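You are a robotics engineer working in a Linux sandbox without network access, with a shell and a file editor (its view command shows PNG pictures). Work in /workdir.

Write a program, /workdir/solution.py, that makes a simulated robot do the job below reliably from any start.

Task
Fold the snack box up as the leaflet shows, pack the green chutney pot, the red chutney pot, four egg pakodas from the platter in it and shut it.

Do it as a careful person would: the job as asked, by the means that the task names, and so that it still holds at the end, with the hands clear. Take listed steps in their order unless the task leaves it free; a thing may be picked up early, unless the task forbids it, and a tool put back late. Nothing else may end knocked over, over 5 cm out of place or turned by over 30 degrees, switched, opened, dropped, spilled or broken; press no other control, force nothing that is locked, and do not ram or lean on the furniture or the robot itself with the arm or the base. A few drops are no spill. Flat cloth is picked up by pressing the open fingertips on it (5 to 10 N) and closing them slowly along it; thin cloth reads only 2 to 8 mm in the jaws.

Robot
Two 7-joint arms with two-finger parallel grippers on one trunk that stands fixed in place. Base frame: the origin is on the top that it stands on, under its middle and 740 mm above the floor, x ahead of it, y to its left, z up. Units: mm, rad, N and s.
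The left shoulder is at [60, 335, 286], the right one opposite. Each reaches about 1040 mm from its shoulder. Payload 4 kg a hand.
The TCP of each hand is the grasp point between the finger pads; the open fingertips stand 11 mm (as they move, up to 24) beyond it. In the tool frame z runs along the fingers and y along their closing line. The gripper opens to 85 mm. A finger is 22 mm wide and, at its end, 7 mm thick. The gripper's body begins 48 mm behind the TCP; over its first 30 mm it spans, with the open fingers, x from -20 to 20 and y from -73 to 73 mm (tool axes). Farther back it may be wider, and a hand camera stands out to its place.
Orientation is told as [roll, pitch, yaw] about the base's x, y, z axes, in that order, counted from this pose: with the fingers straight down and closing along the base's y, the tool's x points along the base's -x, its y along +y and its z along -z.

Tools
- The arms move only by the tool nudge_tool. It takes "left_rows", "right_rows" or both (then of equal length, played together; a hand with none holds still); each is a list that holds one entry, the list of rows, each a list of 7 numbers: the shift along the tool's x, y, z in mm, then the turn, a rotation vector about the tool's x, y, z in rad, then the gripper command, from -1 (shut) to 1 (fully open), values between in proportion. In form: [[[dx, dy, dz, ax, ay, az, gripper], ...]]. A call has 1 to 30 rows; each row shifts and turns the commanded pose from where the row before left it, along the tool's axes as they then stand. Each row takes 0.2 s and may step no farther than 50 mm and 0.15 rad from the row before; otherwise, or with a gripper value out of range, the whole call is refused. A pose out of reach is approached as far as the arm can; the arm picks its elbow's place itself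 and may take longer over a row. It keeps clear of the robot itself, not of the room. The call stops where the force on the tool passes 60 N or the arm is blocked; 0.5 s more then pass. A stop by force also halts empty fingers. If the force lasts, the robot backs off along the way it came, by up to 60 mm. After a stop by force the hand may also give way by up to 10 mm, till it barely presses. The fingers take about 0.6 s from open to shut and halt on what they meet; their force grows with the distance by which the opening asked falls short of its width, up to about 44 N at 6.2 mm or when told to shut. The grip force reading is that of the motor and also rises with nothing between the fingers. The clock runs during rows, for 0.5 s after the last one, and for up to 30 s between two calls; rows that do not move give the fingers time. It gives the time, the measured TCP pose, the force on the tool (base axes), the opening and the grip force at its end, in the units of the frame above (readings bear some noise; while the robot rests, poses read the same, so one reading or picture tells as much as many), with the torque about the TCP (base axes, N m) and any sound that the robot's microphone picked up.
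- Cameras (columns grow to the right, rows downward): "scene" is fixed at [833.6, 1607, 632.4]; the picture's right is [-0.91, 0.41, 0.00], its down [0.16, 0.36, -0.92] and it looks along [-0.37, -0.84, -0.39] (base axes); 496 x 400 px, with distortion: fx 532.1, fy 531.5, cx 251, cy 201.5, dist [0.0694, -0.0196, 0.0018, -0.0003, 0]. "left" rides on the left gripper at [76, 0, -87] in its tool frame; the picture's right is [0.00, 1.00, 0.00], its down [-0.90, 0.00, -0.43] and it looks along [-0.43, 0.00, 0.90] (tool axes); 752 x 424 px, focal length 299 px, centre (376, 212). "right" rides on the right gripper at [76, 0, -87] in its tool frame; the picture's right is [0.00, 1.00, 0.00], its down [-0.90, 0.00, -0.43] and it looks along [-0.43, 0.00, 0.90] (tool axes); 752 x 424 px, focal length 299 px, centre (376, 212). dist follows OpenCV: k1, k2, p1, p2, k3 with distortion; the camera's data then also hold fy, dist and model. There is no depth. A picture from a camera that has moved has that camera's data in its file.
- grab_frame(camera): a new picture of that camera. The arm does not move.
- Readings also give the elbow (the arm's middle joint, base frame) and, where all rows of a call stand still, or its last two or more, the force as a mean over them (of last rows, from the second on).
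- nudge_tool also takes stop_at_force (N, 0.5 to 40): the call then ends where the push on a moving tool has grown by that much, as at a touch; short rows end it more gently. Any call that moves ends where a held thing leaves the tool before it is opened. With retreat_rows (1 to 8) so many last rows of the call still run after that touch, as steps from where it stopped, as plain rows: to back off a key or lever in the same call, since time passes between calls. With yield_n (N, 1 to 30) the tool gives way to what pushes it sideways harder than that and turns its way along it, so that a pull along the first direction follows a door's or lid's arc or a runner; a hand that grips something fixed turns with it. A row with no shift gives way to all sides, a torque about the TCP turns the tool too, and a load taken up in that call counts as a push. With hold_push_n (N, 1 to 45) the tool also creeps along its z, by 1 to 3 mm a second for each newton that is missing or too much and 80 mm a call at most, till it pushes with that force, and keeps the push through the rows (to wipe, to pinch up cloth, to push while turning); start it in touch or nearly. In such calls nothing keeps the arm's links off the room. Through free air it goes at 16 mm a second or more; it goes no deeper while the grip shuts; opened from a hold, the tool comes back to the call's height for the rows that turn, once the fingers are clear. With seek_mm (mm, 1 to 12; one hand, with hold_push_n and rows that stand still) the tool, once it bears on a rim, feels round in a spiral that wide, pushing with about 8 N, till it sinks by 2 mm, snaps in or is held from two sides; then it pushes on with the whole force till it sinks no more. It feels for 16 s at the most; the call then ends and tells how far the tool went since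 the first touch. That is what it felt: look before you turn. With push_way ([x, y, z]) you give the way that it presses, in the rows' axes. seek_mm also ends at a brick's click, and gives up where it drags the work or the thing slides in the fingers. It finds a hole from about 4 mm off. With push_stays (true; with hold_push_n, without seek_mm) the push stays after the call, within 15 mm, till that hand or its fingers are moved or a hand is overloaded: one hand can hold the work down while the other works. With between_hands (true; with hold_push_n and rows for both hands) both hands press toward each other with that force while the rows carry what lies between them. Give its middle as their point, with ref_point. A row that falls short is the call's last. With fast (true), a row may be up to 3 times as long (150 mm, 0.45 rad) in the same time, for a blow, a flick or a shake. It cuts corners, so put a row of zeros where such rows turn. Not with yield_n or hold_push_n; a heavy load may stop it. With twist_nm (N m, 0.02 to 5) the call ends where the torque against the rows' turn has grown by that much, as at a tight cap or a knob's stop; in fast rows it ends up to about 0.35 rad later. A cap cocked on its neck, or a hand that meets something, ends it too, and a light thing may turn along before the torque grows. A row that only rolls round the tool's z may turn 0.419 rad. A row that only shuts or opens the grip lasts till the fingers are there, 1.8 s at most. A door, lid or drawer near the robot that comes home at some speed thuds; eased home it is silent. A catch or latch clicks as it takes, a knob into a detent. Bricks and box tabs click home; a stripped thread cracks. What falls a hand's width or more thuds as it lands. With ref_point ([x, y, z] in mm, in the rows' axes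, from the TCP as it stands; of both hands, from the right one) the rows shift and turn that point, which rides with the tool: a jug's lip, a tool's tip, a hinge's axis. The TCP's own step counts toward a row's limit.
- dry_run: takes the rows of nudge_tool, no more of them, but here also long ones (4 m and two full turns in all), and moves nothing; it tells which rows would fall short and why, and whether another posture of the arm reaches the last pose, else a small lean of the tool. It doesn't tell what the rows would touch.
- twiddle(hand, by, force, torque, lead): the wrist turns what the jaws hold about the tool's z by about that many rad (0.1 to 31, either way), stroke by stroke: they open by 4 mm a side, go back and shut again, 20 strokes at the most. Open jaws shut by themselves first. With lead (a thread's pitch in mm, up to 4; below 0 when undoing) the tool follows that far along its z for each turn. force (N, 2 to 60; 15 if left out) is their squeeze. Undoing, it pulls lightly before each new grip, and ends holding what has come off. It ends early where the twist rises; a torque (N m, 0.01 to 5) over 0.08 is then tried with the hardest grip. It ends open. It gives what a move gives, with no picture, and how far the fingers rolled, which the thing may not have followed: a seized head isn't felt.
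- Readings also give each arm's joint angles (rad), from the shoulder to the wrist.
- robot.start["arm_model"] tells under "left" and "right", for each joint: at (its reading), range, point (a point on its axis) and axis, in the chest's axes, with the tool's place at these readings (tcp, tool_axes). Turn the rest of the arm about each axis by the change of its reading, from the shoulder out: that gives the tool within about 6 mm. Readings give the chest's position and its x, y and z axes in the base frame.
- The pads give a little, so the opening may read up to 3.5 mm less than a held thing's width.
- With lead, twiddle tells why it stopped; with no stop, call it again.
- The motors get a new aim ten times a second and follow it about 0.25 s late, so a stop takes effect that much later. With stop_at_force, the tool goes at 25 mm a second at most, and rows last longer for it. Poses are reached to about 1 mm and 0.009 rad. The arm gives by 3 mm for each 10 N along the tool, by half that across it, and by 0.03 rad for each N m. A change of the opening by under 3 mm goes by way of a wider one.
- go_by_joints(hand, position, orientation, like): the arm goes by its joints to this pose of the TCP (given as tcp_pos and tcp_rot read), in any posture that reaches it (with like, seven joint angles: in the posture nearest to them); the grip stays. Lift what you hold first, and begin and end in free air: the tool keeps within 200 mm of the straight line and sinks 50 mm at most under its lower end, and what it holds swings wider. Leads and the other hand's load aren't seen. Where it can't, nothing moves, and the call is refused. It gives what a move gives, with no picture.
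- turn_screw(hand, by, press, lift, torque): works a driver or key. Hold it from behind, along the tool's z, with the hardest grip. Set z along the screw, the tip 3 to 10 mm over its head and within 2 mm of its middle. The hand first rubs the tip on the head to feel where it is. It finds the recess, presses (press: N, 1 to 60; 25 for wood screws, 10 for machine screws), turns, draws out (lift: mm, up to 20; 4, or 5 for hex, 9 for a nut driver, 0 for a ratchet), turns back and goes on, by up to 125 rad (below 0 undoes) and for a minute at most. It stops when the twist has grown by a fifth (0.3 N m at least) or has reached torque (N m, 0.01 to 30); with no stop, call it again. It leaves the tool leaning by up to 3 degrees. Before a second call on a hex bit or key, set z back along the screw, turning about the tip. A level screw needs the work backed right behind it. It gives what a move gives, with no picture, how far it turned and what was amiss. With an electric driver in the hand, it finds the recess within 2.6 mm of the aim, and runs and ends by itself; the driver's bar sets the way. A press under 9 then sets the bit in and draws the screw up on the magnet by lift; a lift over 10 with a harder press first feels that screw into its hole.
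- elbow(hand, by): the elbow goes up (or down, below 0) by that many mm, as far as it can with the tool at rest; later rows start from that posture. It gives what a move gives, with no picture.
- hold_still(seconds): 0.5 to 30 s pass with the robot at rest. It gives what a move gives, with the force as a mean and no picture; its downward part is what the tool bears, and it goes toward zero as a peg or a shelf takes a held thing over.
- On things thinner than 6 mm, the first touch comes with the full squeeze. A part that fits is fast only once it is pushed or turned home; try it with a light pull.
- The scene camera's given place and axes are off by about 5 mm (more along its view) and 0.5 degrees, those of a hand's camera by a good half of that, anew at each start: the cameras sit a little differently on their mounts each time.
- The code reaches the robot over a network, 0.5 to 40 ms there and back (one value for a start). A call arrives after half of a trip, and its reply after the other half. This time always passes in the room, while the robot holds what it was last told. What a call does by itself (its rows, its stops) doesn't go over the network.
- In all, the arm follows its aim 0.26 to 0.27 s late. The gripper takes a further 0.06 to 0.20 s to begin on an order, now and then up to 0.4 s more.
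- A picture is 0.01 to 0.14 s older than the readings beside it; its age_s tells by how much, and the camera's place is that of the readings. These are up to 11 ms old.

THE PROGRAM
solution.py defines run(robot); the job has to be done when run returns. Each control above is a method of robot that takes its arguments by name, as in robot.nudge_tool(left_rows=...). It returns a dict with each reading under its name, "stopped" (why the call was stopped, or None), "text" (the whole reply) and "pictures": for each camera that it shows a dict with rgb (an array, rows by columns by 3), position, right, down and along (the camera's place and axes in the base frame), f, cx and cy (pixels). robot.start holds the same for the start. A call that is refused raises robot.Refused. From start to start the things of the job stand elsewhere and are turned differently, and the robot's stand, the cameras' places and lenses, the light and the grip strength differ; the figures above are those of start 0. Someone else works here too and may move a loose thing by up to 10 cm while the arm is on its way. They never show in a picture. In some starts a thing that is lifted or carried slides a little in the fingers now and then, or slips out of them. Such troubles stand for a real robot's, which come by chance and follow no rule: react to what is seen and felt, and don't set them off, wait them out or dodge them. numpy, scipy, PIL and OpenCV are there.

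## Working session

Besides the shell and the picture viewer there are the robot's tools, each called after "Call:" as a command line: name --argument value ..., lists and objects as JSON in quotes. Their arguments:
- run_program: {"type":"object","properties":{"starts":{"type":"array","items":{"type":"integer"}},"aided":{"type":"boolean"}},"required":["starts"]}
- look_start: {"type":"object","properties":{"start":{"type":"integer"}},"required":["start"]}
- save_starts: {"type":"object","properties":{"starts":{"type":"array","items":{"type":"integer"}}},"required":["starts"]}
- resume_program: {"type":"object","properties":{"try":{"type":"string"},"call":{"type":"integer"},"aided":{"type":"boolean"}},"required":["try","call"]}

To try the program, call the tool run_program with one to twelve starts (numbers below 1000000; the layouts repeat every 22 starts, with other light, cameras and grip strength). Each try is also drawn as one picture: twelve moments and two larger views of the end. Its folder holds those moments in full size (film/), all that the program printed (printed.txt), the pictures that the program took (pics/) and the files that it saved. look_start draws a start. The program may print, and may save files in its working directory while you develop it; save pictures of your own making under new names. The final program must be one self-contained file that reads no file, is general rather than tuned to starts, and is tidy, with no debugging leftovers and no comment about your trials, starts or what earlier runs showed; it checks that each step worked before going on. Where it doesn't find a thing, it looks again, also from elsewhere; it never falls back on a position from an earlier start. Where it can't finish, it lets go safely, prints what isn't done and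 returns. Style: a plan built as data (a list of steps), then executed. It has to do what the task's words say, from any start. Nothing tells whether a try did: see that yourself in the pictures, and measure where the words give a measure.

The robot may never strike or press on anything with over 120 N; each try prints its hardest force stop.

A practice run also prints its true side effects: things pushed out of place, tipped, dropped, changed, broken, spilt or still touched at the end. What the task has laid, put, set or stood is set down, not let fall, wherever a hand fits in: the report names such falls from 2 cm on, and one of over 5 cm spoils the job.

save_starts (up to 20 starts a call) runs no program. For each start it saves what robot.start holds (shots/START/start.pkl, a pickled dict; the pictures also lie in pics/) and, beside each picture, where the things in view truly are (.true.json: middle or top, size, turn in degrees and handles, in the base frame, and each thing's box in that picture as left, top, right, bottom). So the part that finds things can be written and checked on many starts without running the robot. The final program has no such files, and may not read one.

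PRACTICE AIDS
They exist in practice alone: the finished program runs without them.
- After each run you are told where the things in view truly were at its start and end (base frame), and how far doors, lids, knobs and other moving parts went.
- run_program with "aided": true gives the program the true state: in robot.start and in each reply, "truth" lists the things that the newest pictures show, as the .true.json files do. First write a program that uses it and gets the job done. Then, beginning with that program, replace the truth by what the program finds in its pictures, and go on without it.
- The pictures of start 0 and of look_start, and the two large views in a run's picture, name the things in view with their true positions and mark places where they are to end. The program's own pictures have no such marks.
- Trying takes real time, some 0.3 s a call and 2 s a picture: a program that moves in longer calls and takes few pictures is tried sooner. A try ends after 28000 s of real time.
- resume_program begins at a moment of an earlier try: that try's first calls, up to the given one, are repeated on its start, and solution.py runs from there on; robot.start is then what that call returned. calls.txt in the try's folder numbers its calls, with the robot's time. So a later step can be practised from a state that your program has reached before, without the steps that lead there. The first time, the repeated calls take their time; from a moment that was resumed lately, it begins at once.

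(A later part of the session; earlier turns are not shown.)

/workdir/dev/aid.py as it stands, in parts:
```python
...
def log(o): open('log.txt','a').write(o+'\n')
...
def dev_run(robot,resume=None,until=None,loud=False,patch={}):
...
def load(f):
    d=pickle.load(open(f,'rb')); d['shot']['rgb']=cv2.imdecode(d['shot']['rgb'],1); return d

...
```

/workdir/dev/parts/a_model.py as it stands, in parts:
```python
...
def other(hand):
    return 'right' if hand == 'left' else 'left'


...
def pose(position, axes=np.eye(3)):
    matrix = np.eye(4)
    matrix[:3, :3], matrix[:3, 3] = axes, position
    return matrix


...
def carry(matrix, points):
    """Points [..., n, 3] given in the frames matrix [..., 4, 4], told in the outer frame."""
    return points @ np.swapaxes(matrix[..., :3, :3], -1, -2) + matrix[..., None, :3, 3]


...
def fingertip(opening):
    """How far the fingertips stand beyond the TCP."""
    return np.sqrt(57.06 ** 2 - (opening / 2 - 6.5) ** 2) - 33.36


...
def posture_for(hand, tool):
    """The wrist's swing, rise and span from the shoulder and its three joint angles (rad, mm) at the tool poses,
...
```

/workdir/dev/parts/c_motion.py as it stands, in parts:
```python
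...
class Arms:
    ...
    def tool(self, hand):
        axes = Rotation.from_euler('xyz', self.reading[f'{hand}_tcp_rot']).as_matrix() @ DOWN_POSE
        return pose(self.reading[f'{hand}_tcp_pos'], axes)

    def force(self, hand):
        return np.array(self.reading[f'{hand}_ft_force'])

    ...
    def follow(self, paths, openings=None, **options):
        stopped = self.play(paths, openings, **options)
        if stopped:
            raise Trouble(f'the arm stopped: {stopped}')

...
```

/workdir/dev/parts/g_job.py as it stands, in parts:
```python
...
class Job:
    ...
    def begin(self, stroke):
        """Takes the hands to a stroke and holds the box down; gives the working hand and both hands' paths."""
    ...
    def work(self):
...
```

```bash
cd /workdir; cat dev/parts/d_slide.py; grep -n -A14 '^@272' runs/071_start11/log.txt | cut -c1-150;  grep -n -A14 '^@307' runs/071_start7/log.txt | cut -c1-150; grep -n -A10 '^@321' runs/071_start7/log.txt | cut -c1-150
```

```text
# ---------------------------------------------------------------- sliding the box to a better place

CELL = np.array([20.0, 20.0, 6.0])      # x, y and heading
CELL_RANGE = np.array([19, 19, 35])
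CELL_COST = np.array([0.25, 0.25, 0.3])
GRIP_COST = 7.0
MISFIT = -40.0      # the score of a stroke for which the hands have no room


class Slides:
    """The places to which the box can be slid from where it is, with what it costs and the way there."""

    def __init__(self, room, box, angles, depth):
        self.room, self.grips = room, sliding_grips(angles, depth)
        points = card_points(angles)
        raised = (points[:, 2] > 6) | (abs(points[:, :2]) < 92).all(1)
        self.flat, self.raised = points[~raised], points[raised]
        self.weight = np.array([[-20, -30, 0], [-20, 30, 0], [-20 if angles.get('back wall') else -100, 0, 0]])

        cells = np.stack(np.meshgrid(*(np.arange(-n, n + 1) for n in CELL_RANGE), indexing='ij'), -1)
        coords = flat_place(box) + cells * CELL
        near = room.on_table(flat_pose(*np.moveaxis(coords, -1, 0))[..., None, :3, 3]) > -60
        gaps = np.full(near.shape, -99.0)
        gaps[near] = np.concatenate([self.card_gap(flat_pose(*part.T))
                                     for part in np.array_split(coords[near], 40)])
        free = gaps > min(0, self.card_gap(box)) - 9
        self.coords, self.gaps = coords[free], gaps[free]
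        self.places = flat_pose(*self.coords.T)
        count = len(self.coords)
        index = np.full(np.add(free.shape, 1), -1)
        index[:-1, :-1, :-1][free] = np.arange(count)
        stands = room.on_table(carry(self.places, self.weight)) > 10
        stands[index[tuple(CELL_RANGE)]] = True

        self.holds = list(product(HANDS, range(len(self.grips.costs))))
        edges = []
        for layer, (hand, grip) in enumerate(self.holds, 1):
            spare = self.hand_room(hand, grip, self.places)
            held = np.r_[spare > 0, False]
            toll = 1 + 4 * np.clip(1 - np.minimum(spare, self.gaps) / 15, 0, 1) + 3 * np.maximum(-self.gaps, 0)
            for axis in range(3):
                beside = np.roll(index, -1, axis)[:-1, :-1, :-1][free]
                nodes = np.flatnonzero(held[:-1] & held[beside])
                edges.append([layer * count + nodes, layer * count + beside[nodes],
                              CELL_COST[axis] * np.maximum(toll[nodes], toll[beside[nodes]])])
            nodes = np.flatnonzero(held[:-1] & stands)
            edges.append([nodes, layer * count + nodes, (GRIP_COST + self.grips.costs[grip]) / 2 + 0 * nodes])
        starts, ends, costs = (np.concatenate(part) for part in zip(*edges))
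        graph = sparse.csr_matrix((costs, (starts, ends)), shape=[count * (len(self.holds) + 1)] * 2)
        costs, self.previous = csgraph.dijkstra(graph, False, index[tuple(CELL_RANGE)], True)
        self.costs = costs[:count]

    def card_gap(self, places):
        return self.room.card_room(places, self.flat, self.raised) - 7

    def hand_room(self, hand, grip, places):
        tools = places @ self.grips.keys[grip, -1]
        spans = np.linalg.norm(tools[:, :3, 3] - WRIST * tools[:, :3, 2] - SHOULDER[hand], axis=-1)
        spare = np.minimum(spans - 250, 726 - spans)
        spare[spare > 0] = self.room.freedom(hand, tools[spare > 0], self.grips.spheres[-1])[0]
        return spare - 3

    def best_for(self, due, later, tries=400):
        """The place that suits at least one of the strokes that are due, and all strokes as well as can be. Those
        for which there are few places count most."""
        strokes = due + later
        nodes = np.flatnonzero(np.isfinite(self.costs) & ((self.gaps > 1) | (self.costs == 0)))
        hopes = np.array([stroke.promise(self.room, self.places[nodes]) for stroke in strokes]).T
        hopes[hopes < -12] = MISFIT
        weights = np.r_[1 + 90 / (20 + (hopes[:, :len(due)] > MISFIT).sum(0)), 0.8 ** np.arange(1, len(later) + 1)]
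        bounds = np.where(hopes[:, :len(due)].max(1) > MISFIT, hopes @ weights - 0.3 * self.costs[nodes], -np.inf)
        found, beat = None, -np.inf
        for attempt in range(tries):
            at = bounds.argmax() if attempt else self.costs[nodes].argmin()
            if attempt and bounds[at] <= beat + 2:
                break
            scores = hopes[at].copy()
            for index in np.flatnonzero(scores > MISFIT):
                pick = strokes[index].best(self.room, self.places[nodes[at]])
                scores[index] = pick.score if pick and pick.room > 3 else MISFIT
                value = scores @ weights - 0.3 * self.costs[nodes[at]]
                if value < beat:
                    break
            else:
                if scores[:len(due)].max() > MISFIT:
                    found, beat = nodes[at], value
            apart = np.linalg.norm((self.coords[nodes] - self.coords[nodes[at]]) / CELL * [1, 1, 0.6], axis=1)
            bounds -= min((hopes[at] - scores) @ weights, 40) * 0.5 * np.exp(-(apart / 2) ** 2)
            bounds[at] = -np.inf
        return found

    def legs_to(self, node):
        """For each grip on the way to a place: the hand, the grip's poses and the places that the box passes."""
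        chain = [node]
        while self.previous[chain[-1]] >= 0:
            chain.append(self.previous[chain[-1]])
        legs = []
        for layer, states in groupby(chain[::-1], lambda state: state // len(self.coords)):
            nodes = np.array(list(states)) % len(self.coords)
            if layer:
                hand, grip = self.holds[layer - 1]
                legs.append((hand, self.grips.paths[grip], self.straighten(hand, grip, self.coords[nodes])))
        return legs

    def straighten(self, hand, grip, corners):
        def line(start, end):
            return np.linspace(start, end, int(np.abs((end - start) / CELL).max() * 2) + 2)[1:]

        def spare(coords):
            places = flat_pose(*coords.T)
            return min(self.card_gap(places).min(), self.hand_room(hand, grip, places).min(), 12)

        way, at = [corners[:1]], 0
        while at < len(corners) - 1:
            to = next((to for to in range(len(corners) - 1, at + 1, -1)
                       if spare(line(corners[at], corners[to])) > spare(corners[at:to + 1]) - 3), at + 1)
            way.append(line(corners[at], corners[to]))
            at = to
        return flat_pose(*np.vstack(way).T)
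205:@272 lf: lf55/0 t524 [892s]
206-#273 t528 nudg6 | L -258,-25,72 F-0,0,-0 w50 g0 de59 | R -246,145,75 F-0,-0,0 w0 g28 de24  hardest press of base, trunk or arm so far: 67 N
207-#277 t530 nudg4 | L -258,-26,3 F2,-1,6 w51 g1 de53  hardest press of base, trunk or arm so far: 67 N
208-#278 t531 nudg5 | L -259,-25,2 F5,-2,38 w53 g13 de51  hardest press of base, trunk or arm so far: 67 N
209-#279 t538 nudg30 | L -259,-25,3 F4,-2,39 w53 g13 de51 | R -247,66,29 F-0,0,1 w0 g27 de23  hardest press of base, trunk or arm so far: 67 N
210-#280 t538 nudg1 | L -259,-25,3 F4,-3,38 w53 g12 de51 | R -247,64,25 F-0,-0,1 w0 g27 de21  hardest press of base, trunk or arm so far: 67 N
211-#281 t547 hold0 | L -259,-25,3 F4,-2,39 w53 g12 de51 | R -247,64,25 F-0,-1,-0 w0 g27 de21  hardest press of base, trunk or arm so far: 67 N
212-#282 t548 nudg5 | L -259,-25,3 F3,-2,38 w53 g12 de51 | R -245,109,77 F0,1,-1 w0 g28 de31  hardest press of base, trunk or arm so far: 67 N
213-#283 t549 nudg3 | L -257,-25,6 F1,0,-1 w49 g0 de54 stopped in row 3 (left hand): the held thing left the tool; the commanded pose is now the measu
214-#284 t551 nudg2 | L -259,-26,81 F1,0,-0 w49 g0 de63  hardest press of base, trunk or arm so far: 67 N
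215-#285 t553 nudg6 | L -131,65,164 F-1,0,-1 w49 g0 de52 | R 75,114,157 F-0,-0,1 w0 g28 de67  hardest press of base, trunk or arm so far: 67 N
216-#288 t554 nudg1 | L -132,67,180 F-1,1,-0 w49 g0 de48  hardest press of base, trunk or arm so far: 67 N
217-#289 t555 nudg1 | R 75,115,172 F0,-1,1 w0 g28 de65  hardest press of base, trunk or arm so far: 67 N
218-#290 t556 nudg1 | L -133,68,231 F0,-1,0 w49 g0 de44  hardest press of base, trunk or arm so far: 67 N
219-@292 recover:  t556 [937s]
236:@307 recover: lwg82 e3 t629 [1068s]
237-#308 t634 nudg9 | L -244,-114,73 F0,-0,0 w0 g29 de49 | R -258,26,79 F-1,1,0 w50 g0 de20 
238-#312 t636 nudg4 | R -259,24,8 F2,1,3 w50 g1 de24 
239-#313 t637 nudg5 | R -258,23,8 F-4,-3,27 w52 g6 de30 
240-#314 t640 nudg13 | L -247,-62,19 F-0,-3,2 w0 g29 de44 | R -258,23,8 F-2,-3,36 w52 g9 de31 
241-#315 t649 hold0 | L -247,-62,19 F-0,-2,2 w0 g29 de46 | R -258,23,8 F-2,-3,36 w52 g9 de31 
242-#316 t650 nudg5 | L -247,-108,76 F-1,0,0 w0 g28 de47 | R -258,23,8 F-6,-2,37 w52 g9 de28 
243-#317 t652 nudg3 | R -246,32,17 F1,-0,-4 w53 g0 de22 stopped in row 3 (right hand): the held thing left the tool; the commanded pose is now the mea
244-#318 t653 nudg2 | R -260,24,96 F-0,-0,0 w50 g0 de19 
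245-#319 t655 nudg9 | L -136,33,162 F-0,0,0 w0 g29 de19 | R 32,110,235 F1,0,0 w50 g0 de74 
246-@321 lwg: lwg91 t655 [1108s]
247-#322 t660 nudg11 | L -231,-0,77 F-0,-1,0 w51 g0 de45 | R -225,145,72 F0,0,-0 w0 g28 de127 
248-#323 t663 elbo0 | R -224,145,72 F1,-0,0 w0 g29 de2 
249-#327 t664 nudg4 | L -230,-0,8 F-0,1,4 w51 g1 de50 
250-#328 t667 nudg5 | L -231,-0,7 F6,3,38 w51 g9 de49 
246:@321 lwg: lwg91 t655 [1108s]
247-#322 t660 nudg11 | L -231,-0,77 F-0,-1,0 w51 g0 de45 | R -225,145,72 F0,0,-0 w0 g28 de127 
248-#323 t663 elbo0 | R -224,145,72 F1,-0,0 w0 g29 de2 
249-#327 t664 nudg4 | L -230,-0,8 F-0,1,4 w51 g1 de50 
250-#328 t667 nudg5 | L -231,-0,7 F6,3,38 w51 g9 de49 
251-#329 t673 nudg30 | L -231,-0,7 F6,3,37 w52 g10 de50 | R -227,65,22 F0,0,0 w0 g29 de5 
252-#330 t682 hold0 | L -231,-1,7 F6,2,37 w52 g9 de49 | R -227,65,23 F1,-0,-1 w0 g29 de4 
253-#331 t683 nudg5 | L -231,-1,7 F7,2,38 w52 g10 de49 | R -227,109,77 F-0,-0,-1 w0 g28 de7 
254-#332 t684 nudg3 | L -234,-1,10 F-1,-0,0 w53 g0 de45 stopped in row 3 (left hand): the held thing left the tool; the commanded pose is now the meas
255-#333 t685 nudg2 | L -227,1,82 F0,1,1 w50 g0 de37 
256-#334 t688 nudg5 | L -452,-114,159 F-1,-1,-0 w50 g0 de30 | R -87,17,235 F0,0,-0 w0 g29 de6 
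```

View /workdir/runs/071_start11/film.png

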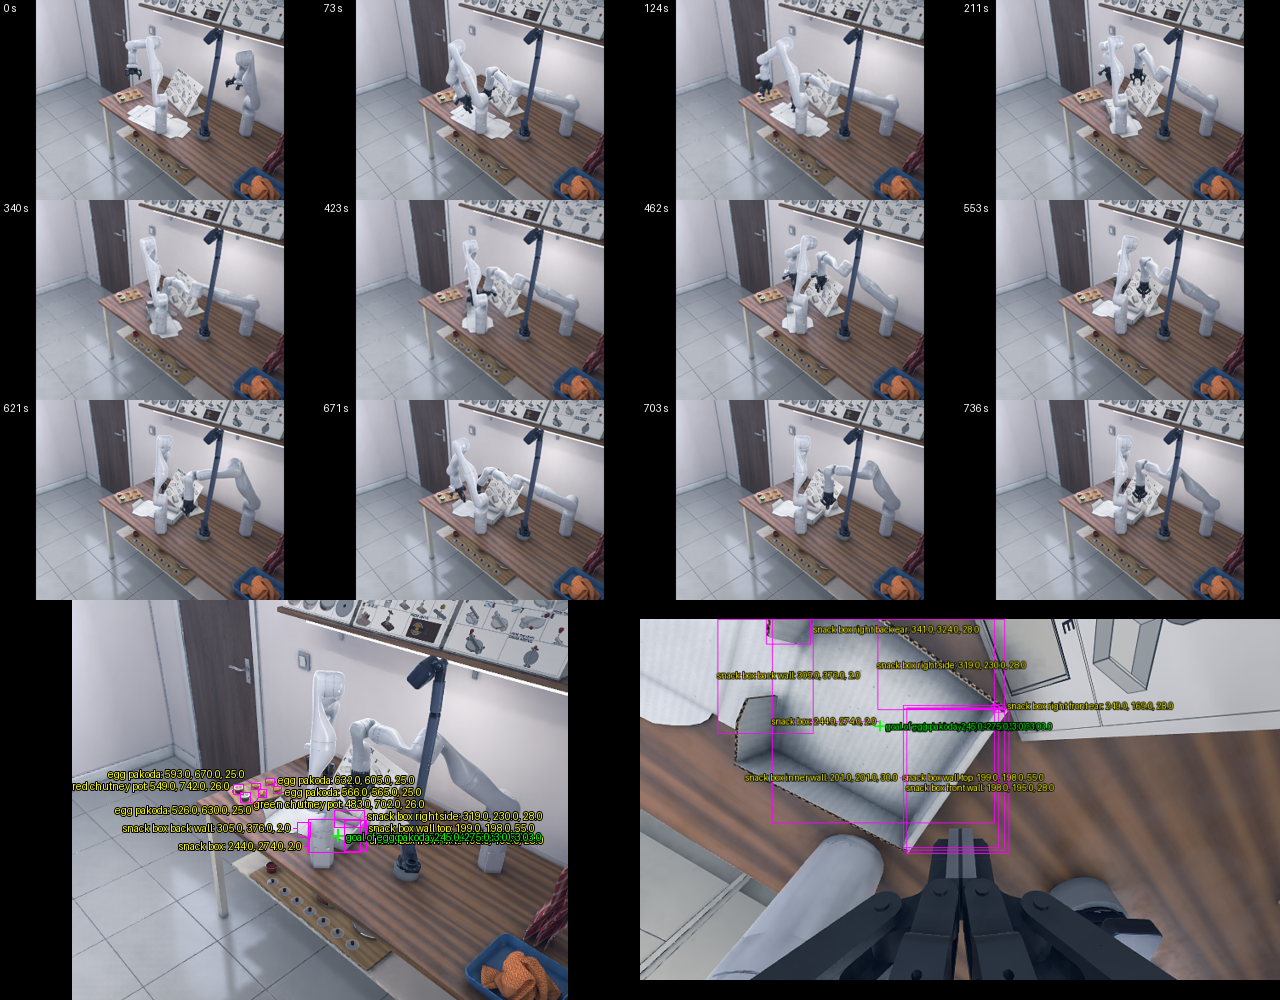

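```bash
cd /workdir; f(){ sed -n "/^#$2 /,/^#$3 /p" runs/$1/log.txt | sed 's/hardest press of base.*//' | cut -c1-${4:-170}; echo; }; f 071_start14 247 258; f 071_start14 280 289;  f 071_start14 306 318; f 071_start14 323 335; f 071_start2 300 311; grep -n -B12 "rwg" runs/062_start3/log.txt | cut -c1-120 | head -14; cat runs/071_start9/log.txt | cut -c1-400
```

```text
#247 t480 nudg7 | L -380,-4,71 F0,1,-0 w0 g25 de122 | R -204,-0,79 F0,-0,-1 w50 g0 de90 
#248 t482 elbo0 | L -381,-4,70 F0,0,-0 w0 g24 de68 
#249 t484 elbo0 | R -204,-0,78 F0,-1,0 w50 g0 de74 
#253 t486 nudg4 | R -205,1,10 F-0,0,1 w50 g0 de80 
#254 t488 nudg5 | R -205,0,10 F-4,1,20 w51 g3 de94 
#255 t489 nudg1 | L -379,-1,86 F1,-0,1 w0 g24 de65 | R -204,0,10 F-5,1,30 w51 g4 de98 
#256 t490 nudg3 | R -193,1,25 F-1,0,3 w50 g0 de71 stopped in row 3 (right hand): the held thing left the tool; the commanded pose is now the measured one
#257 t491 nudg2 | R -202,0,81 F0,-1,0 w50 g0 de66 
#258 t494 nudg9 | L -188,77,140 F-0,1,0 w0 g24 de168 | R 101,99,161 F-0,-0,0 w50 g0 de91 

#280 t538 nudg14 | L -227,-145,75 F0,0,-0 w0 g24 de68 | R -231,23,78 F-0,0,-1 w50 g0 de64 
#284 t539 nudg4 | R -232,25,10 F1,-0,0 w50 g0 de68 
#285 t541 nudg5 | R -231,25,10 F-2,2,22 w51 g3 de83 
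#286 t542 nudg1 | L -226,-145,91 F0,-0,0 w0 g24 de65 | R -231,25,10 F-4,1,30 w52 g5 de90 
#287 t543 nudg3 | R -218,24,14 F-1,0,1 w50 g0 de62 stopped in row 3 (right hand): the held thing left the tool; the commanded pose is now the measured one
#288 t544 nudg2 | R -229,25,83 F0,-0,-1 w50 g0 de61 
#289 t547 nudg9 | L -144,28,228 F-1,-0,-0 w0 g24 de30 | R 223,-100,160 F0,0,0 w50 g0 de201 

#306 t571 nudg6 | L -245,-146,74 F0,0,-0 w0 g24 de70 | R -232,28,85 F-0,0,0 w50 g0 de3 
#310 t573 nudg4 | R -232,24,10 F1,0,4 w50 g0 de5 
#311 t574 nudg5 | R -232,24,10 F-5,-0,26 w51 g3 de8 
#312 t581 nudg30 | L -246,-68,27 F-0,-2,4 w0 g24 de68 | R -230,28,10 F-8,2,36 w52 g6 de9 
#313 t582 nudg1 | L -246,-65,24 F1,-2,4 w0 g24 de67 | R -230,27,10 F-6,3,37 w52 g6 de9 
#314 t582 nudg1 | L -246,-63,20 F-1,-1,6 w0 g24 de69 | R -230,27,10 F-7,3,36 w52 g6 de9 
#315 t591 hold0 | L -246,-63,20 F1,-0,4 w0 g24 de68 | R -230,27,10 F-7,2,36 w52 g6 de9 
#316 t592 nudg5 | L -246,-110,75 F-0,0,1 w0 g25 de72 | R -230,27,10 F-6,3,36 w52 g6 de9 
#317 t594 nudg3 | R -221,22,32 F-0,1,1 w50 g0 de6 stopped in row 3 (right hand): the held thing left the tool; the commanded pose is now the measured one
#318 t596 nudg2 | R -230,24,86 F1,0,0 w50 g0 de2 

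#323 t603 nudg7 | L -232,-50,76 F0,-1,-1 w50 g0 de82 | R -226,145,78 F-1,0,-0 w0 g22 de63 
#327 t605 nudg4 | L -231,-49,6 F1,1,5 w50 g1 de87 
#328 t606 nudg5 | L -231,-50,5 F1,-9,35 w54 g10 de91 
#329 t613 nudg30 | L -231,-49,5 F0,-9,36 w54 g10 de91 | R -226,69,27 F0,1,-0 w0 g22 de80 
#330 t614 nudg1 | L -231,-49,5 F1,-9,36 w54 g10 de91 | R -227,65,24 F0,-0,1 w0 g22 de78 
#331 t622 hold0 | L -231,-49,5 F1,-8,35 w54 g11 de91 | R -227,65,24 F-1,-1,1 w0 g22 de78 
#332 t624 nudg5 | L -231,-49,5 F0,-9,34 w54 g10 de91 | R -226,110,73 F0,-1,-1 w0 g22 de71 
#333 t625 nudg3 | L -231,-48,7 F1,-0,0 w50 g0 de91 stopped in row 3 (left hand): the held thing left the tool; the commanded pose is now the measured one
#334 t626 nudg2 | L -231,-50,83 F0,-0,0 w50 g0 de85 
#335 t629 nudg8 | L -604,-131,156 F0,-0,0 w50 g0 de46 | R -57,-44,220 F-1,-1,0 w0 g22 de93 

#300 t607 nudg5 | L -227,144,73 F-0,0,-0 w0 g34 de26 | R -202,-25,79 F-0,1,0 w50 g0 de9 
#304 t608 nudg4 | R -205,-24,10 F1,-0,5 w50 g0 de12 
#305 t610 nudg5 | R -205,-24,10 F-8,1,26 w51 g4 de14 
#306 t616 nudg30 | L -226,71,25 F-1,2,5 w0 g32 de27 | R -204,-26,10 F-7,0,36 w52 g6 de14 
#307 t617 nudg1 | L -226,68,22 F-1,3,3 w0 g32 de25 | R -204,-26,10 F-6,-0,35 w52 g6 de14 
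#308 t618 nudg1 | L -226,64,18 F-0,4,3 w0 g32 de26 | R -204,-26,10 F-7,-0,35 w52 g6 de14 
#309 t626 hold0 | L -226,64,18 F0,3,3 w0 g32 de25 | R -204,-26,10 F-7,-1,36 w52 g7 de14 
#310 t629 nudg5 | L -225,110,71 F0,1,0 w0 g34 de27 | R -204,-26,10 F-6,0,36 w52 g6 de14 
#311 t630 nudg3 | R -195,-24,22 F-1,1,5 w50 g0 de10 stopped in row 3 (right hand): the held thing left the tool; the commanded pose is now the measured one

260-#326 t619 nudg12 | L -223,142,76 F1,-0,-0 w0 g34 de19 | R -232,-24,73 F-1,-0,-0 w50 g0 de13 
261-#329 t620 nudg4 | R -230,-25,6 F0,-0,-0 w50 g0 de11 
262-#330 t622 nudg5 | R -229,-24,6 F-2,-2,31 w53 g9 de13 
263-#331 t628 nudg30 | L -227,70,21 F-1,5,2 w0 g32 de10 | R -229,-25,5 F-3,-3,38 w53 g11 de12 
264-#332 t629 nudg1 | L -227,67,18 F-1,4,3 w0 g32 de13 | R -229,-25,5 F-2,-3,37 w53 g11 de12 
265-#333 t630 nudg1 | L -226,63,20 F0,3,2 w0 g32 de12 | R -229,-25,5 F-3,-2,38 w53 g11 de12 
266-#334 t630 nudg1 | L -226,63,20 F0,-1,3 w0 g32 de16 | R -229,-25,5 F-4,-3,38 w53 g11 de12 
267-#335 t639 hold0 | L -226,63,20 F0,-1,2 w0 g32 de16 | R -229,-25,5 F-2,-3,36 w53 g11 de17 
268-#336 t640 nudg5 | L -224,106,70 F0,-0,0 w0 g34 de15 | R -229,-25,5 F-3,-3,38 w53 g11 de17 
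269-#337 t642 nudg3 | R -226,-34,22 F0,-0,-2 w51 g0 de11 stopped in row 3 (right hand): the held thing left the tool; th
270-#338 t643 nudg2 | R -231,-24,87 F0,0,-2 w51 g0 de12 
271-#339 t645 nudg7 | L -150,-53,171 F-0,0,-1 w0 g34 de14 | R -181,-244,236 F-1,0,0 w51 g0 de104 
272:@341 rwg: rwg90 t645 [1470s]
#1 t12 nudg30 | L 63,-299,315 F-1,0,0 w85 g0 de132 | R 205,-115,202 F-1,1,0 w85 g0 de5 
#2 t14 nudg4 | L -24,-138,315 F-0,1,-0 w85 g0 de174 | R 202,-93,168 F1,-0,0 w85 g0 de4 
#3 t16 elbo0 | L -24,-139,315 F0,-1,-0 w85 g0 de50 
#5 t26 nudg30 | L 226,-53,303 F-1,0,-0 w85 g0 de137 | R -87,-178,209 F-1,-1,0 w85 g0 de107  right hand out of reach, approached as far as the arm can: row 20 (row 20: the arm would meet the other arm; short by 19.0 mm and 0.105 rad)
#6 t26 nudg1 | L 226,-53,318 F-0,-0,-0 w85 g0 de131 
#7 t27 nudg1 | R -87,-178,223 F1,1,-0 w85 g0 de99 
```

```bash
cd /workdir; cat > dev/lifts.py <<'E'
exec(open('/workdir/dev/aid.py').read())
import re
def logs(run):
    L={}; f=open(f'/workdir/runs/{run}/log.pkl','rb')
    while True:
        try: r=pickle.load(f); L[r['n']]=r
        except EOFError: return L
def tool_of(r,h): return pose(r[h+'_tcp_pos'],Rotation.from_euler('xyz',r[h+'_tcp_rot']).as_matrix()@DOWN_POSE)
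if __name__=='__main__':
  for run in sys.argv[1:]:
    L=logs(run); lines=open(f'runs/{run}/log.txt').read().split('\n')
    for i,l in enumerate(lines):
        m=re.match(r'#(\d+) t\d+ nudg(2\d|30) \| L (\S+),(\S+),(\S+) F\S+,\S+,(\S+) w(\d+).*\| R (\S+),(\S+),(\S+) F\S+,\S+,(\S+) w(\d+)',l)
        if not m: continue
        if int(m[7])>45 and int(m[6])>28 and int(m[12])==0: h='right'; p=m[8],m[9],m[10]
        elif int(m[12])>45 and int(m[11])>28 and int(m[7])==0: h='left'; p=m[3],m[4],m[5]
        else: continue
        r=L[int(m[1])]; T=tool_of(r,h); nxt=next((x for x in lines[i:] if x.startswith('@')),'')
        print(run[4:],m[1],h[0],','.join(p),'lean%.0f span%.0f'%(np.degrees(np.arccos(-T[2,2])),posture_for(h,T)[0][2]),nxt.split(' t')[0][:26])
E
python dev/lifts.py 071_start2 071_start5 071_start7 071_start11 071_start14 062_start3 062_start4 062_start13 | awk '{print}' | column -c 200
```

```text
bash: column: command not found
```

```bash
cd /workdir; python dev/lifts.py 071_start2 071_start5 071_start7 071_start11 071_start14 062_start3 062_start4 062_start13 | sed 's/start//; s/ @[0-9]*//' | cut -c1-52 | paste - - 
```

```text
2 34 r 0,-63,23 lean24 span651 recover: 	2 66 l -26,64,23 lean12 span276 recover: 
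2 90 l -25,61,29 lean24 span340 rw: rw94 rfe-40 rbe-	2 107 r 26,-54,37 lean24 span695 lw: lw95 lfe-40 lbe
2 160 l 132,1,22 lean0 span374 iw: iw79	2 176 l 103,-1,42 lean1 span344 fw: lw83 fw55
2 290 l -327,2,33 lean1 span421 lf: lf55 e3	2 306 l -226,71,25 lean0 span379 rwg: rwg90
2 322 l -227,-69,28 lean34 span448 recover: lwg82	5 27 r 26,-68,26 lean12 span692 lw: lw95 lfe-43 lbe-
5 48 l 24,63,27 lean12 span284 rw: rw95 rfe-42 rbe-4	5 125 l 132,1,19 lean0 span398 iw: iw77
5 140 l 104,-0,42 lean1 span368 fw: fw54	5 244 l -326,1,35 lean0 span443 lf: lf54/0
5 263 r -227,67,26 lean44 span682 recover: 	5 299 r -246,69,29 lean44 span692 recover: 
5 320 r -225,67,29 lean44 span670 recover:  e3	5 344 r -227,65,26 lean44 span671 recover: 
5 364 r -247,68,27 lean44 span692 	7 38 r 2,-56,38 lean13 span655 lw: lw95 lfe-43/-0 lb
7 69 l -25,63,28 lean24 span365 rw: rw95 rfe-41 rbe-	7 133 l 133,-23,23 lean0 span359 iw: iw79
7 151 l 103,-0,43 lean1 span323 fw: lw84 rw83 fw55	7 275 l -328,-0,37 lean0 span403 lf: lf57/0
7 293 l -226,-67,26 lean12 span340 recover: lwg82 e3	7 329 r -227,65,22 lean24 span660 recover: 
7 348 r -225,68,26 lean24 span656 recover: 	7 368 r -226,68,24 lean24 span656 recover: 
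7 388 r -247,65,26 lean24 span679 recover: 	7 409 r -244,67,27 lean34 span625 recover: 
7 429 r -266,64,24 lean34 span646 	11 33 r 1,-62,24 lean12 span667 recover: 
11 63 r -1,-66,29 lean12 span686 lw: lw95 lfe-44 lbe	11 92 l 1,64,27 lean12 span348 rw: rfe-44 rbe-43 rw9
11 155 l 133,-50,23 lean0 span420 iw: iw78	11 171 l 103,-0,42 lean1 span380 fw: fw54/0
11 263 l -326,-20,35 lean0 span424 lf: lf55/0	11 279 r -247,66,29 lean34 span678 recover: 
11 299 r -246,68,28 lean34 span677 recover: 	11 321 r -248,67,25 lean34 span679 recover: 
11 346 r -246,67,27 lean34 span679 recover: 	11 368 r -266,66,25 lean34 span699 recover: 
11 391 r -246,67,26 lean34 span679 	14 35 l -1,63,27 lean12 span292 rw: rw94 rfe-42 rbe-
14 53 r 2,-56,38 lean25 span641 lw: lfe-41/0 lbe-39 	14 106 l 134,1,23 lean0 span362 iw: lw87 iw81
14 123 l 103,0,42 lean1 span330 fw: rw82/88 lw82 fw5	14 270 l -326,-1,34 lean0 span433 lf: lf50/0
14 312 l -246,-68,27 lean12 span365 lwg: lwg86	14 329 r -226,69,27 lean44 span655 recover: 
14 353 r -225,67,29 lean44 span654 recover: 	14 376 r -245,69,27 lean44 span675 recover:  e3
14 401 r -247,67,29 lean44 span677 recover: 	14 424 r -226,68,27 lean34 span701 recover: 
14 449 r -225,67,29 lean44 span657 	3 28 r 27,-57,20 lean24 span614 recover: lw9
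3 55 r 25,-67,30 lean12 span668 lw: lfe-44 lw95 lbe-	3 79 l -24,63,27 lean12 span332 rw: rfe-44 rbe-44 rw
3 124 l 135,5,22 lean0 span431 iw: iw81	3 140 l 103,5,41 lean1 span400 recover: wt7/0
3 161 l 102,-1,41 lean2 span396 fw: fw54 rfe88/80 lw	3 317 r -227,-63,23 lean0 span710 lwg: lwg85
3 331 l -227,70,21 lean1 span294 rwg: rwg90	3 347 l -324,1,46 lean24 span299 recover: 
3 359 l -323,-1,39 lean24 span298 lf: lf46	4 28 r -24,-64,26 lean12 span312 lw: lfe-45 lw96 lbe
4 53 l -1,61,24 lean0 span476 rw: rw96 rfe-45	4 97 r 127,-2,20 lean12 span396 iw: wt7/0 iw74
4 110 l 97,2,40 lean0 span428 fw: fw51	13 28 r 0,-66,27 lean12 span700 recover: lfe-12/0 lw
13 41 l 1,65,27 lean12 span333 rw: rfe-45 rw96 rbe-4	13 101 l 129,-25,17 lean1 span373 iw: iw76
13 113 l 103,-19,41 lean1 span349 recover: fw51 lw86	
```

```bash
cd /workdir; cat > solution.py <<'E'
exec(open('/workdir/dev/aid.py').read())
def perform(j,stroke):
    hand,path,_=j.begin(stroke); a=j.arms; op=stroke.work.openings
    for lo,hi in ((0,2),(2,3),(3,4),(4,5),(5,6),(6,8),(8,10),(10,13)):
        a.follow({hand:path[lo:hi]},{hand:op[lo:hi]})
        B=np.linalg.inv(j.box); tip=fingertip(0)*UP[None]
        print(hi,'aim',carry(B@a.aim[hand],tip)[0],'is',carry(B@a.tool(hand),tip)[0],'F',B[:3,:3]@a.force(hand),'M',10*B[:3,:3]@a.reading[hand+'_wrist_torque'],'lean %.0f'%np.degrees(np.arccos(-a.tool(hand)[2,2])))
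        if hi in(3,6,10): j.robot.grab_frame(camera=hand); j.robot.grab_frame(camera=other(hand))
    raise KeyboardInterrupt
def run(robot):
    try: dev_run(robot,resume=('071_start11',272),patch=dict(perform=perform))
    except KeyboardInterrupt: pass
E
```

```text
(no output)
```

Call:
resume_program --try "071_start11" --call 272 --aided true

```text
start 11: the program ran to its end; ended at 540 s after 21 calls; force stops 0; side effects: wj box lid is still touched; picture: runs/072_start11/film.png
truly, at the start (base frame, mm): snack box middle [233.0, 423.0, 2.0], turned 145.0 degrees; green chutney pot middle [483.0, 702.0, 26.0], turned 31.0 degrees; snack box inside top [232.0, 422.0, 3.0], turned 145.0 degrees; red chutney pot middle [549.0, 742.0, 26.0], turned 31.0 degrees; egg pakoda middle [593.0, 670.0, 25.0], turned 61.0 degrees; egg pakoda middle [526.0, 630.0, 25.0], turned -9.0 degrees; egg pakoda middle [632.0, 605.0, 25.0], turned -79.0 degrees; egg pakoda middle [566.0, 565.0, 25.0], turned -149.0 degrees; platter middle [557.0, 655.0, 6.0], turned 31.0 degrees; snack box inner wall middle [334.0, 570.0, 2.0], turned to -0.0 degrees (shut 90.0, open 0.0); snack box left front ear middle [392.0, 456.0, 2.0], turned to -0.0 degrees (shut 90.0, open 0.0); snack box wall top middle [317.0, 545.0, 2.0], turned to -0.0 degrees (shut 90.0, open 0.0); snack box front wall middle [300.0, 521.0, 2.0], turned to -0.0 degrees (shut 90.0, open 0.0); snack box right front ear middle [206.0, 584.0, 2.0], turned to -0.0 degrees (shut 90.0, open 0.0); snack box left side middle [326.0, 359.0, 2.0], turned to 0.0 degrees (shut 90.0, open 0.0); snack box right side middle [139.0, 488.0, 2.0], turned to 0.0 degrees (shut 90.0, open 0.0)
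truly, at the end (base frame, mm): snack box middle [245.0, 272.0, 2.0], turned -31.0 degrees; green chutney pot middle [483.0, 702.0, 26.0], turned 31.0 degrees; snack box inside top [246.0, 274.0, 3.0], turned -31.0 degrees; red chutney pot middle [549.0, 742.0, 26.0], turned 31.0 degrees; egg pakoda middle [593.0, 670.0, 25.0], turned 61.0 degrees; egg pakoda middle [526.0, 630.0, 25.0], turned -9.0 degrees; egg pakoda middle [632.0, 605.0, 25.0], turned -79.0 degrees; egg pakoda middle [566.0, 565.0, 25.0], turned -149.0 degrees; snack box right lid wing middle [453.0, 422.0, 2.0], turned to 0.1 degrees (shut 90.0, open 0.0); snack box lid middle [363.0, 471.0, 1.0], turned to 0.1 degrees (shut 90.0, open 0.0); snack box lid flap middle [414.0, 557.0, 19.0], turned to 53.7 degrees (shut 90.0, open 0.0); snack box left lid wing middle [277.0, 527.0, 2.0], turned to 0.6 degrees (shut 90.0, open 0.0); snack box back wall middle [306.0, 374.0, 2.0], turned to -0.1 degrees (shut 90.0, open 0.0); snack box right back ear middle [342.0, 322.0, 28.0], turned to 81.4 degrees (shut 90.0, open 0.0); snack box right side middle [320.0, 228.0, 28.0], turned to 89.5 degrees (shut 90.0, open 0.0); platter middle [557.0, 655.0, 6.0], turned 31.0 degrees
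truly, parts that move: snack box inner wall turns from 90 (shut) to 0 (open) degrees: -0 at the start, -0 to 153.2 on the way, 98.4 at the end; snack box left front ear turns from 90 (shut) to 0 (open) degrees: -0 at the start, -78.9 to 135.1 on the way, 89.6 at the end; snack box wall top turns from 90 (shut) to 0 (open) degrees: -0 at the start, -0 to 82.2 on the way, 80.7 at the end; snack box front wall turns from 90 (shut) to 0 (open) degrees: -0 at the start, -0 to 93.6 on the way, 89.5 at the end; snack box right front ear turns from 90 (shut) to 0 (open) degrees: -0 at the start, -78.4 to 142 on the way, 89.6 at the end; snack box left side turns from 90 (shut) to 0 (open) degrees: 0 at the start, 0 to 161.2 on the way, 88.8 at the end; snack box right side turns from 90 (shut) to 0 (open) degrees: 0 at the start, 0 to 161.2 on the way, 89.5 at the end; snack box left lid wing turns from 90 (shut) to 0 (open) degrees: 0 at the start, 0 to 0.6 on the way, 0.6 at the end
2 aim [-246.   144.8   13.9] is [-247.5  144.7   15.7] F [ 0.3 -0.4  0.5] M [ 0.1  0.1 -0.1] lean 34
3 aim [-246.   144.8    2.9] is [-246.7  144.9    4.4] F [-0.5 -0.2  0.5] M [ 0.2 -0.2 -0.2] lean 34
4 aim [-246.   139.8    1.9] is [-246.7  139.6    3.4] F [-0.4 -1.1 -0.1] M [ 0.1  0.1 -0.1] lean 34
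5 aim [-246.   132.7    0.4] is [-246.2  138.4    3.1] F [2.5 5.1 0.3] M [ 0.8 -0.2 -0.1] lean 34
6 aim [-246.   127.3    0.9] is [-246.1  138.4    3.2] F [ 0.6  9.  -0.4] M [ 1.9 -0.3 -0.9] lean 34
8 aim [-246.   126.9    6.5] is [-246.   138.2    7. ] F [-0.1  8.4 -0.9] M [ 2.   0.3 -1. ] lean 34
10 aim [-246.   125.9   12.1] is [-246.1  137.2   11.5] F [-1.5  9.7 -2.1] M [ 2.2 -0.1 -1. ] lean 34
13 aim [-246.   123.2   20.1] is [-246.4  123.2   22. ] F [0.  0.1 0.2] M [-0.   0.2 -0.2] lean 34
 [t540, 929s]
```

```bash
cd /workdir; for s in 2 5 7 11 14; do echo == $s; grep -B1 "out of reach" runs/071_start$s/log.txt | sed 's/hardest press of base.*//; s/ out of reach, approached as far as the arm can//; s/ F[-0-9,]* w[0-9]* g[0-9]*//g' | grep -v '^--' | cut -c1-200; done
```

```text
== 2
#56 t130 nudg18 | L 248,233,240 de63 | R -105,-40,206 de105 
#57 t131 elbo0 | R -105,-40,206 de105  right hand: row 1
#73 t163 nudg6 | L 32,19,176 de42 | R -273,-82,156 de134 
#74 t164 elbo0 | R -273,-83,156 de131  right hand: row 1
#78 t168 nudg1 | R -272,-75,172 de130 
#79 t169 elbo0 | R -272,-75,172 de128  right hand: row 1
#189 t391 nudg10 | L 41,88,76 de37 | R -408,37,160 de224 
#190 t392 elbo0 | R -408,37,160 de224  right hand: row 1
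#203 t422 nudg19 | L -46,20,78 de41 | R 124,-45,90 de342 
#204 t427 elbo0 | R 124,-44,89 de168  right hand: row 1
#218 t451 nudg3 | R 89,-43,80 de221 
#219 t454 nudg6 | L 264,134,206 de184 | R 56,20,150 de212  right hand: row 5 (row 5: the arm would meet the other arm; short by 17.0 mm and 0.017 rad)
#221 t456 nudg1 | R 57,21,165 de209 
#222 t456 elbo0 | L 264,133,221 de184  left hand: row 1
#224 t462 go_b0 | L -21,307,312 de12 
#225 t464 elbo0 | R 56,21,165 de61  right hand: row 1
#229 t479 nudg3 | R 89,42,76 de153 
#230 t480 elbo0 | R 88,42,76 de154  right hand: row 1
@255 rbe: rbe81 t525 [873s]
#256 t528 nudg13 | L -166,-61,96 de82 | R 19,-3,139 de24  right hand: row 8 (row 8: the arm would meet the robot's body; short by 8.0 mm and 0.175 rad)
#258 t530 nudg1 | R 20,-3,154 de21 
#259 t531 nudg6 | L -195,-71,117 de81 | R 20,-2,154 de21  right hand: row 1 (row 1: the arm would meet the robot's body; short by 14.0 mm and 0.227 rad
#262 t535 nudg6 | R 79,-55,152 de225 
#263 t536 elbo0 | R 79,-55,151 de198  right hand: row 1
#267 t542 elbo0 | L -111,-104,78 de64 
#268 t543 elbo0 | R 27,1,76 de165  right hand: row 1
#274 t553 nudg30 | L -68,-63,32 de17 | R 26,-0,8 de175 
#275 t554 nudg1 | L -68,-64,32 de20 | R 26,-0,8 de177  left hand: row 1 (row 1: joint 4 at its end (1 is at the shoulder); short by 5.0 mm and 0.122
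#366 t728 nudg6 | L 46,91,75 de11 | R 178,-7,162 de149 
#367 t729 elbo0 | R 178,-7,162 de149  right hand: row 1
== 5
#96 t216 nudg1 | L 101,-58,75 de197 | R -28,52,9 de13  
#97 t218 nudg3 | R -29,51,15 de45 stopped in row 2 (left hand): the arm was blocked (arm near the other arm); the commanded pose is now the meas right hand: row 2 (row 2: the arm would meet the other 
#98 t219 nudg1 | L 101,-58,90 de194  
#99 t219 nudg2 | R -29,50,25 de42  right hand: row 1 (row 1: the arm would meet the other arm; short by 20.0 mm and 0.0 rad) 
#176 t364 elbo0 | L 43,86,71 de54  
#177 t365 elbo0 | R -133,-290,158 de141  right hand: row 1 
@204 rbe: rbe82 t419 [749s]
#205 t424 nudg13 | L -151,-79,90 de91 | R 18,-5,130 de24  right hand: row 9 (row 9: the arm would meet the robot's body; short by 11.0 mm and 0.227 rad 
#208 t427 elbo0 | L -150,-79,106 de53  
#209 t428 nudg8 | L -200,-79,113 de64 | R 18,-6,147 de24  right hand: row 1 (row 1: the arm would meet the robot's body; short by 17.0 mm and 0.14 rad) 
@214 recover:  t433 [766s]
#215 t436 nudg10 | L -513,-156,218 de36 | R 28,-76,227 de27  right hand: row 1 (row 1: the arm would meet the other arm; short by 7.0 mm and 0.07 rad) 
#221 t443 nudg11 | L -108,-109,76 de84 | R 28,-1,76 de158  
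#222 t444 elbo0 | R 28,-1,76 de158  right hand: row 1 
#228 t455 nudg30 | L -72,-59,31 de46 | R 25,2,7 de172  
#229 t457 nudg2 | L -68,-63,31 de67 | R 25,1,7 de173  left hand: row 2 (row 2: joint 4 at its end (1 is at the shoulder); short by 5.0 mm and 0.122 
#252 t508 elbo0 | L -135,47,232 de71  
#253 t509 elbo0 | R 234,2,156 de153  right hand: row 1 
#270 t543 nudg9 | L -122,64,236 de24 | R 227,81,158 de145  
#271 t545 elbo0 | R 227,82,158 de90  right hand: row 1 
#275 t547 nudg1 | R 227,79,174 de92  
#276 t548 elbo0 | R 227,80,173 de92  right hand: row 1 
#289 t563 nudg9 | L -149,29,230 de36 | R 230,80,157 de95  
#290 t564 elbo0 | R 230,81,157 de89  right hand: row 1 
#333 t640 nudg10 | L -183,10,232 de35 | R 277,-228,159 de274  
#334 t641 elbo0 | R 277,-228,159 de274  right hand: row 1 
== 7
#9 t29 elbo0 | L -48,-89,136 de58 
#10 t30 elbo0 | R -244,-74,169 de173  right hand: row 1
#27 t68 nudg7 | L 47,-164,183 de17 | R -158,-291,157 de103 
#28 t69 elbo0 | R -158,-292,157 de99  right hand: row 1
#140 t293 elbo0 | L 64,-57,164 de64 
#141 t294 elbo0 | R -181,-160,160 de146  right hand: row 1
#144 t298 nudg9 | L 198,1,70 de53 | R -53,3,75 de142 
#145 t299 elbo0 | R -53,3,75 de125  right hand: row 1
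@184 fw: lfe90 rw89 rfe90 iw95 fw90 wt85 t358 [647s]
#185 t368 nudg9 | L 124,65,164 de47 | R -103,-19,188 de5  right hand: row 4 (row 4: the arm would meet the robot's body; short by 47.0 mm and 0.227 rad
#191 t386 nudg10 | L 33,90,77 de62 | R -350,48,154 de252 
#192 t387 elbo0 | R -351,48,154 de252  right hand: row 1
#199 t404 nudg6 | L 31,83,73 de136 
#200 t405 nudg30 | L -56,102,101 de101 | R 219,-213,181 de250  right hand: row 4 (row 4: the arm would meet the robot's body; short by 6.0 mm and 0.017 rad)
#203 t408 elbo0 | L -56,102,116 de62 
#204 t409 elbo0 | R 219,-213,196 de249  right hand: row 1
#205 t410 nudg4 | R 208,-247,267 de190  right hand: row 3 (row 3: the arm would meet the robot's body; short by 16.0 mm and 0.0 rad)
#210 t432 nudg16 | L -42,86,70 de65 | R 205,-21,156 de189 
#211 t433 elbo0 | R 205,-21,156 de186  right hand: row 1
#265 t558 elbo0 | L -152,161,156 de72 
#266 t559 elbo0 | R 53,-1,247 de112  right hand: row 1
== 11
#82 t177 nudg3 | R -92,-53,216 de131 
#83 t178 elbo0 | R -92,-53,216 de127  right hand: row 1
@121 rfe: rfe83 rw88 t246 [435s]
#122 t250 nudg9 | L 112,-87,90 de35 | R -23,-19,96 de12  right hand: row 8 (row 8: the arm would meet the robot's body; short by 10.0 mm and 0.105 rad
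@128 recover:  t256 [450s]
#129 t263 nudg10 | L 110,-110,71 de40 | R -56,-1,80 de139  right hand: row 10 (row 10: the arm would meet the robot's body; short by 4.0 mm and 0.052 ra
#130 t264 elbo0 | R -55,-1,80 de140  right hand: row 1
#138 t276 nudg1 | L 69,-60,72 de227 | R -55,-1,8 de145  the left upper arm leant on something, up to 59 N 
#139 t277 nudg3 | R -56,-1,9 de141 stopped in row 3 (right hand): the held thing left the tool; the commanded pose is now the measured one right hand: row 2 (row 2: the arm would meet the other arm; s
#140 t278 nudg2 | R -56,-1,9 de142  right hand: row 1 (row 1: the arm would meet the other arm; short by 38.0 mm and 0.0 rad) 
#141 t279 nudg1 | L 70,-60,88 de229  
#142 t280 nudg2 | R -56,-1,9 de142  right hand: row 1 (row 1: the arm would meet the other arm; short by 35.0 mm and 0.0 rad) 
#143 t282 elbo0 | L 69,-60,87 de55  
#144 t283 elbo0 | R -56,-1,9 de142  right hand: row 1 
#244 t474 nudg7 | L -42,86,72 de28 | R -161,-281,160 de157  
#245 t475 elbo0 | R -161,-280,160 de117  right hand: row 1 
#253 t493 nudg4 | L -169,117,155 de78 | R 53,-2,248 de95  
#254 t494 elbo0 | R 53,-2,248 de95  right hand: row 1 
#305 t585 nudg7 | L -133,65,164 de2 | R 88,22,157 de108  
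#306 t586 elbo0 | R 88,22,157 de106  right hand: row 1 
#310 t588 nudg1 | R 89,23,172 de104  
#311 t589 elbo0 | R 89,23,172 de104  right hand: row 1 
#328 t620 nudg11 | L -133,63,165 de15 | R 230,-105,157 de212  
#329 t621 elbo0 | R 231,-105,157 de210  right hand: row 1 
#333 t623 nudg1 | R 231,-107,172 de211  
#334 t624 elbo0 | R 231,-106,172 de211  right hand: row 1 
#352 t662 nudg7 | L -133,65,163 de22 | R 89,21,157 de108  
#353 t663 elbo0 | R 89,21,157 de108  right hand: row 1 
#357 t665 nudg1 | R 89,21,173 de108  
#358 t666 elbo0 | R 89,21,172 de106  right hand: row 1 
#375 t698 nudg9 | L -134,64,165 de5 | R 193,-35,157 de194  
#376 t699 elbo0 | R 193,-35,157 de182  right hand: row 1 
#380 t701 nudg1 | R 193,-36,172 de183  
#381 t702 elbo0 | R 193,-35,172 de168  right hand: row 1 
#397 t733 nudg9 | L -133,65,164 de19 | R 89,21,157 de133  
#398 t734 elbo0 | R 89,21,156 de113  right hand: row 1 
== 14
#83 t185 nudg10 | L 109,-106,73 de35 | R -54,1,76 de116 
#84 t186 elbo0 | R -55,1,76 de115  right hand: row 1
#179 t343 nudg10 | L 126,22,93 de24 | R -46,-33,74 de101 
#180 t344 elbo0 | R -45,-33,73 de103  right hand: row 1
#230 t439 elbo0 | L -109,-106,76 de46 
#231 t440 elbo0 | R 27,-0,76 de128  right hand: row 1
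#237 t450 nudg30 | L -70,-62,33 de7 | R 26,1,8 de136 
#238 t451 nudg2 | L -67,-63,32 de47 | R 26,1,8 de137  left hand: row 2 (row 2: joint 4 at its end (1 is at the shoulder); short by 5.0 mm and 0.122
#276 t530 nudg12 | L -157,48,231 de39 | R 248,-178,157 de209 
#277 t531 elbo0 | R 248,-178,157 de207  right hand: row 1
#289 t547 nudg9 | L -144,28,228 de30 | R 223,-100,160 de201 
#290 t548 elbo0 | R 223,-100,160 de179  right hand: row 1
#319 t598 nudg7 | L -187,24,156 de71 | R 124,-7,158 de113 
#320 t599 elbo0 | R 124,-7,158 de113  right hand: row 1
#335 t629 nudg8 | L -604,-131,156 de46 | R -57,-44,220 de93 
#336 t630 elbo0 | R -58,-44,220 de93  right hand: row 1
#340 t633 nudg1 | R -57,-46,234 de90 
#341 t634 elbo0 | R -57,-46,235 de90  right hand: row 1
#342 t634 nudg1 | R -57,-42,216 de93 
#343 t635 elbo0 | R -57,-42,215 de91  right hand: row 1
#359 t670 nudg8 | L -603,-130,241 de41 | R -58,-44,220 de91 
#360 t671 elbo0 | R -58,-44,221 de89  right hand: row 1
#365 t674 nudg1 | R -57,-42,216 de91 
#366 t675 elbo0 | R -57,-42,215 de92  right hand: row 1
#383 t712 nudg10 | L -604,-129,155 de65 | R -58,-44,221 de89 
#384 t713 elbo0 | R -58,-45,221 de89  right hand: row 1
#388 t716 nudg1 | R -57,-44,236 de86 
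#389 t717 elbo0 | R -57,-44,236 de86  right hand: row 1
#390 t718 nudg1 | R -58,-41,217 de91 
#391 t719 elbo0 | R -58,-41,216 de89  right hand: row 1
#407 t754 nudg8 | L -603,-131,159 de60 | R -58,-43,221 de96 
#408 t755 elbo0 | R -57,-44,221 de90  right hand: row 1
#413 t760 nudg1 | R -58,-41,216 de91 
#414 t761 elbo0 | R -58,-41,216 de91  right hand: row 1
#430 t793 nudg8 | L -601,-136,239 de43 | R -57,-44,219 de97 
#431 t794 elbo0 | R -57,-44,219 de97  right hand: row 1
#435 t797 nudg1 | R -56,-46,234 de89 
#436 t798 elbo0 | R -56,-46,234 de90  right hand: row 1
#437 t798 nudg1 | R -58,-41,217 de92 
#438 t799 elbo0 | R -58,-41,216 de83  right hand: row 1
```

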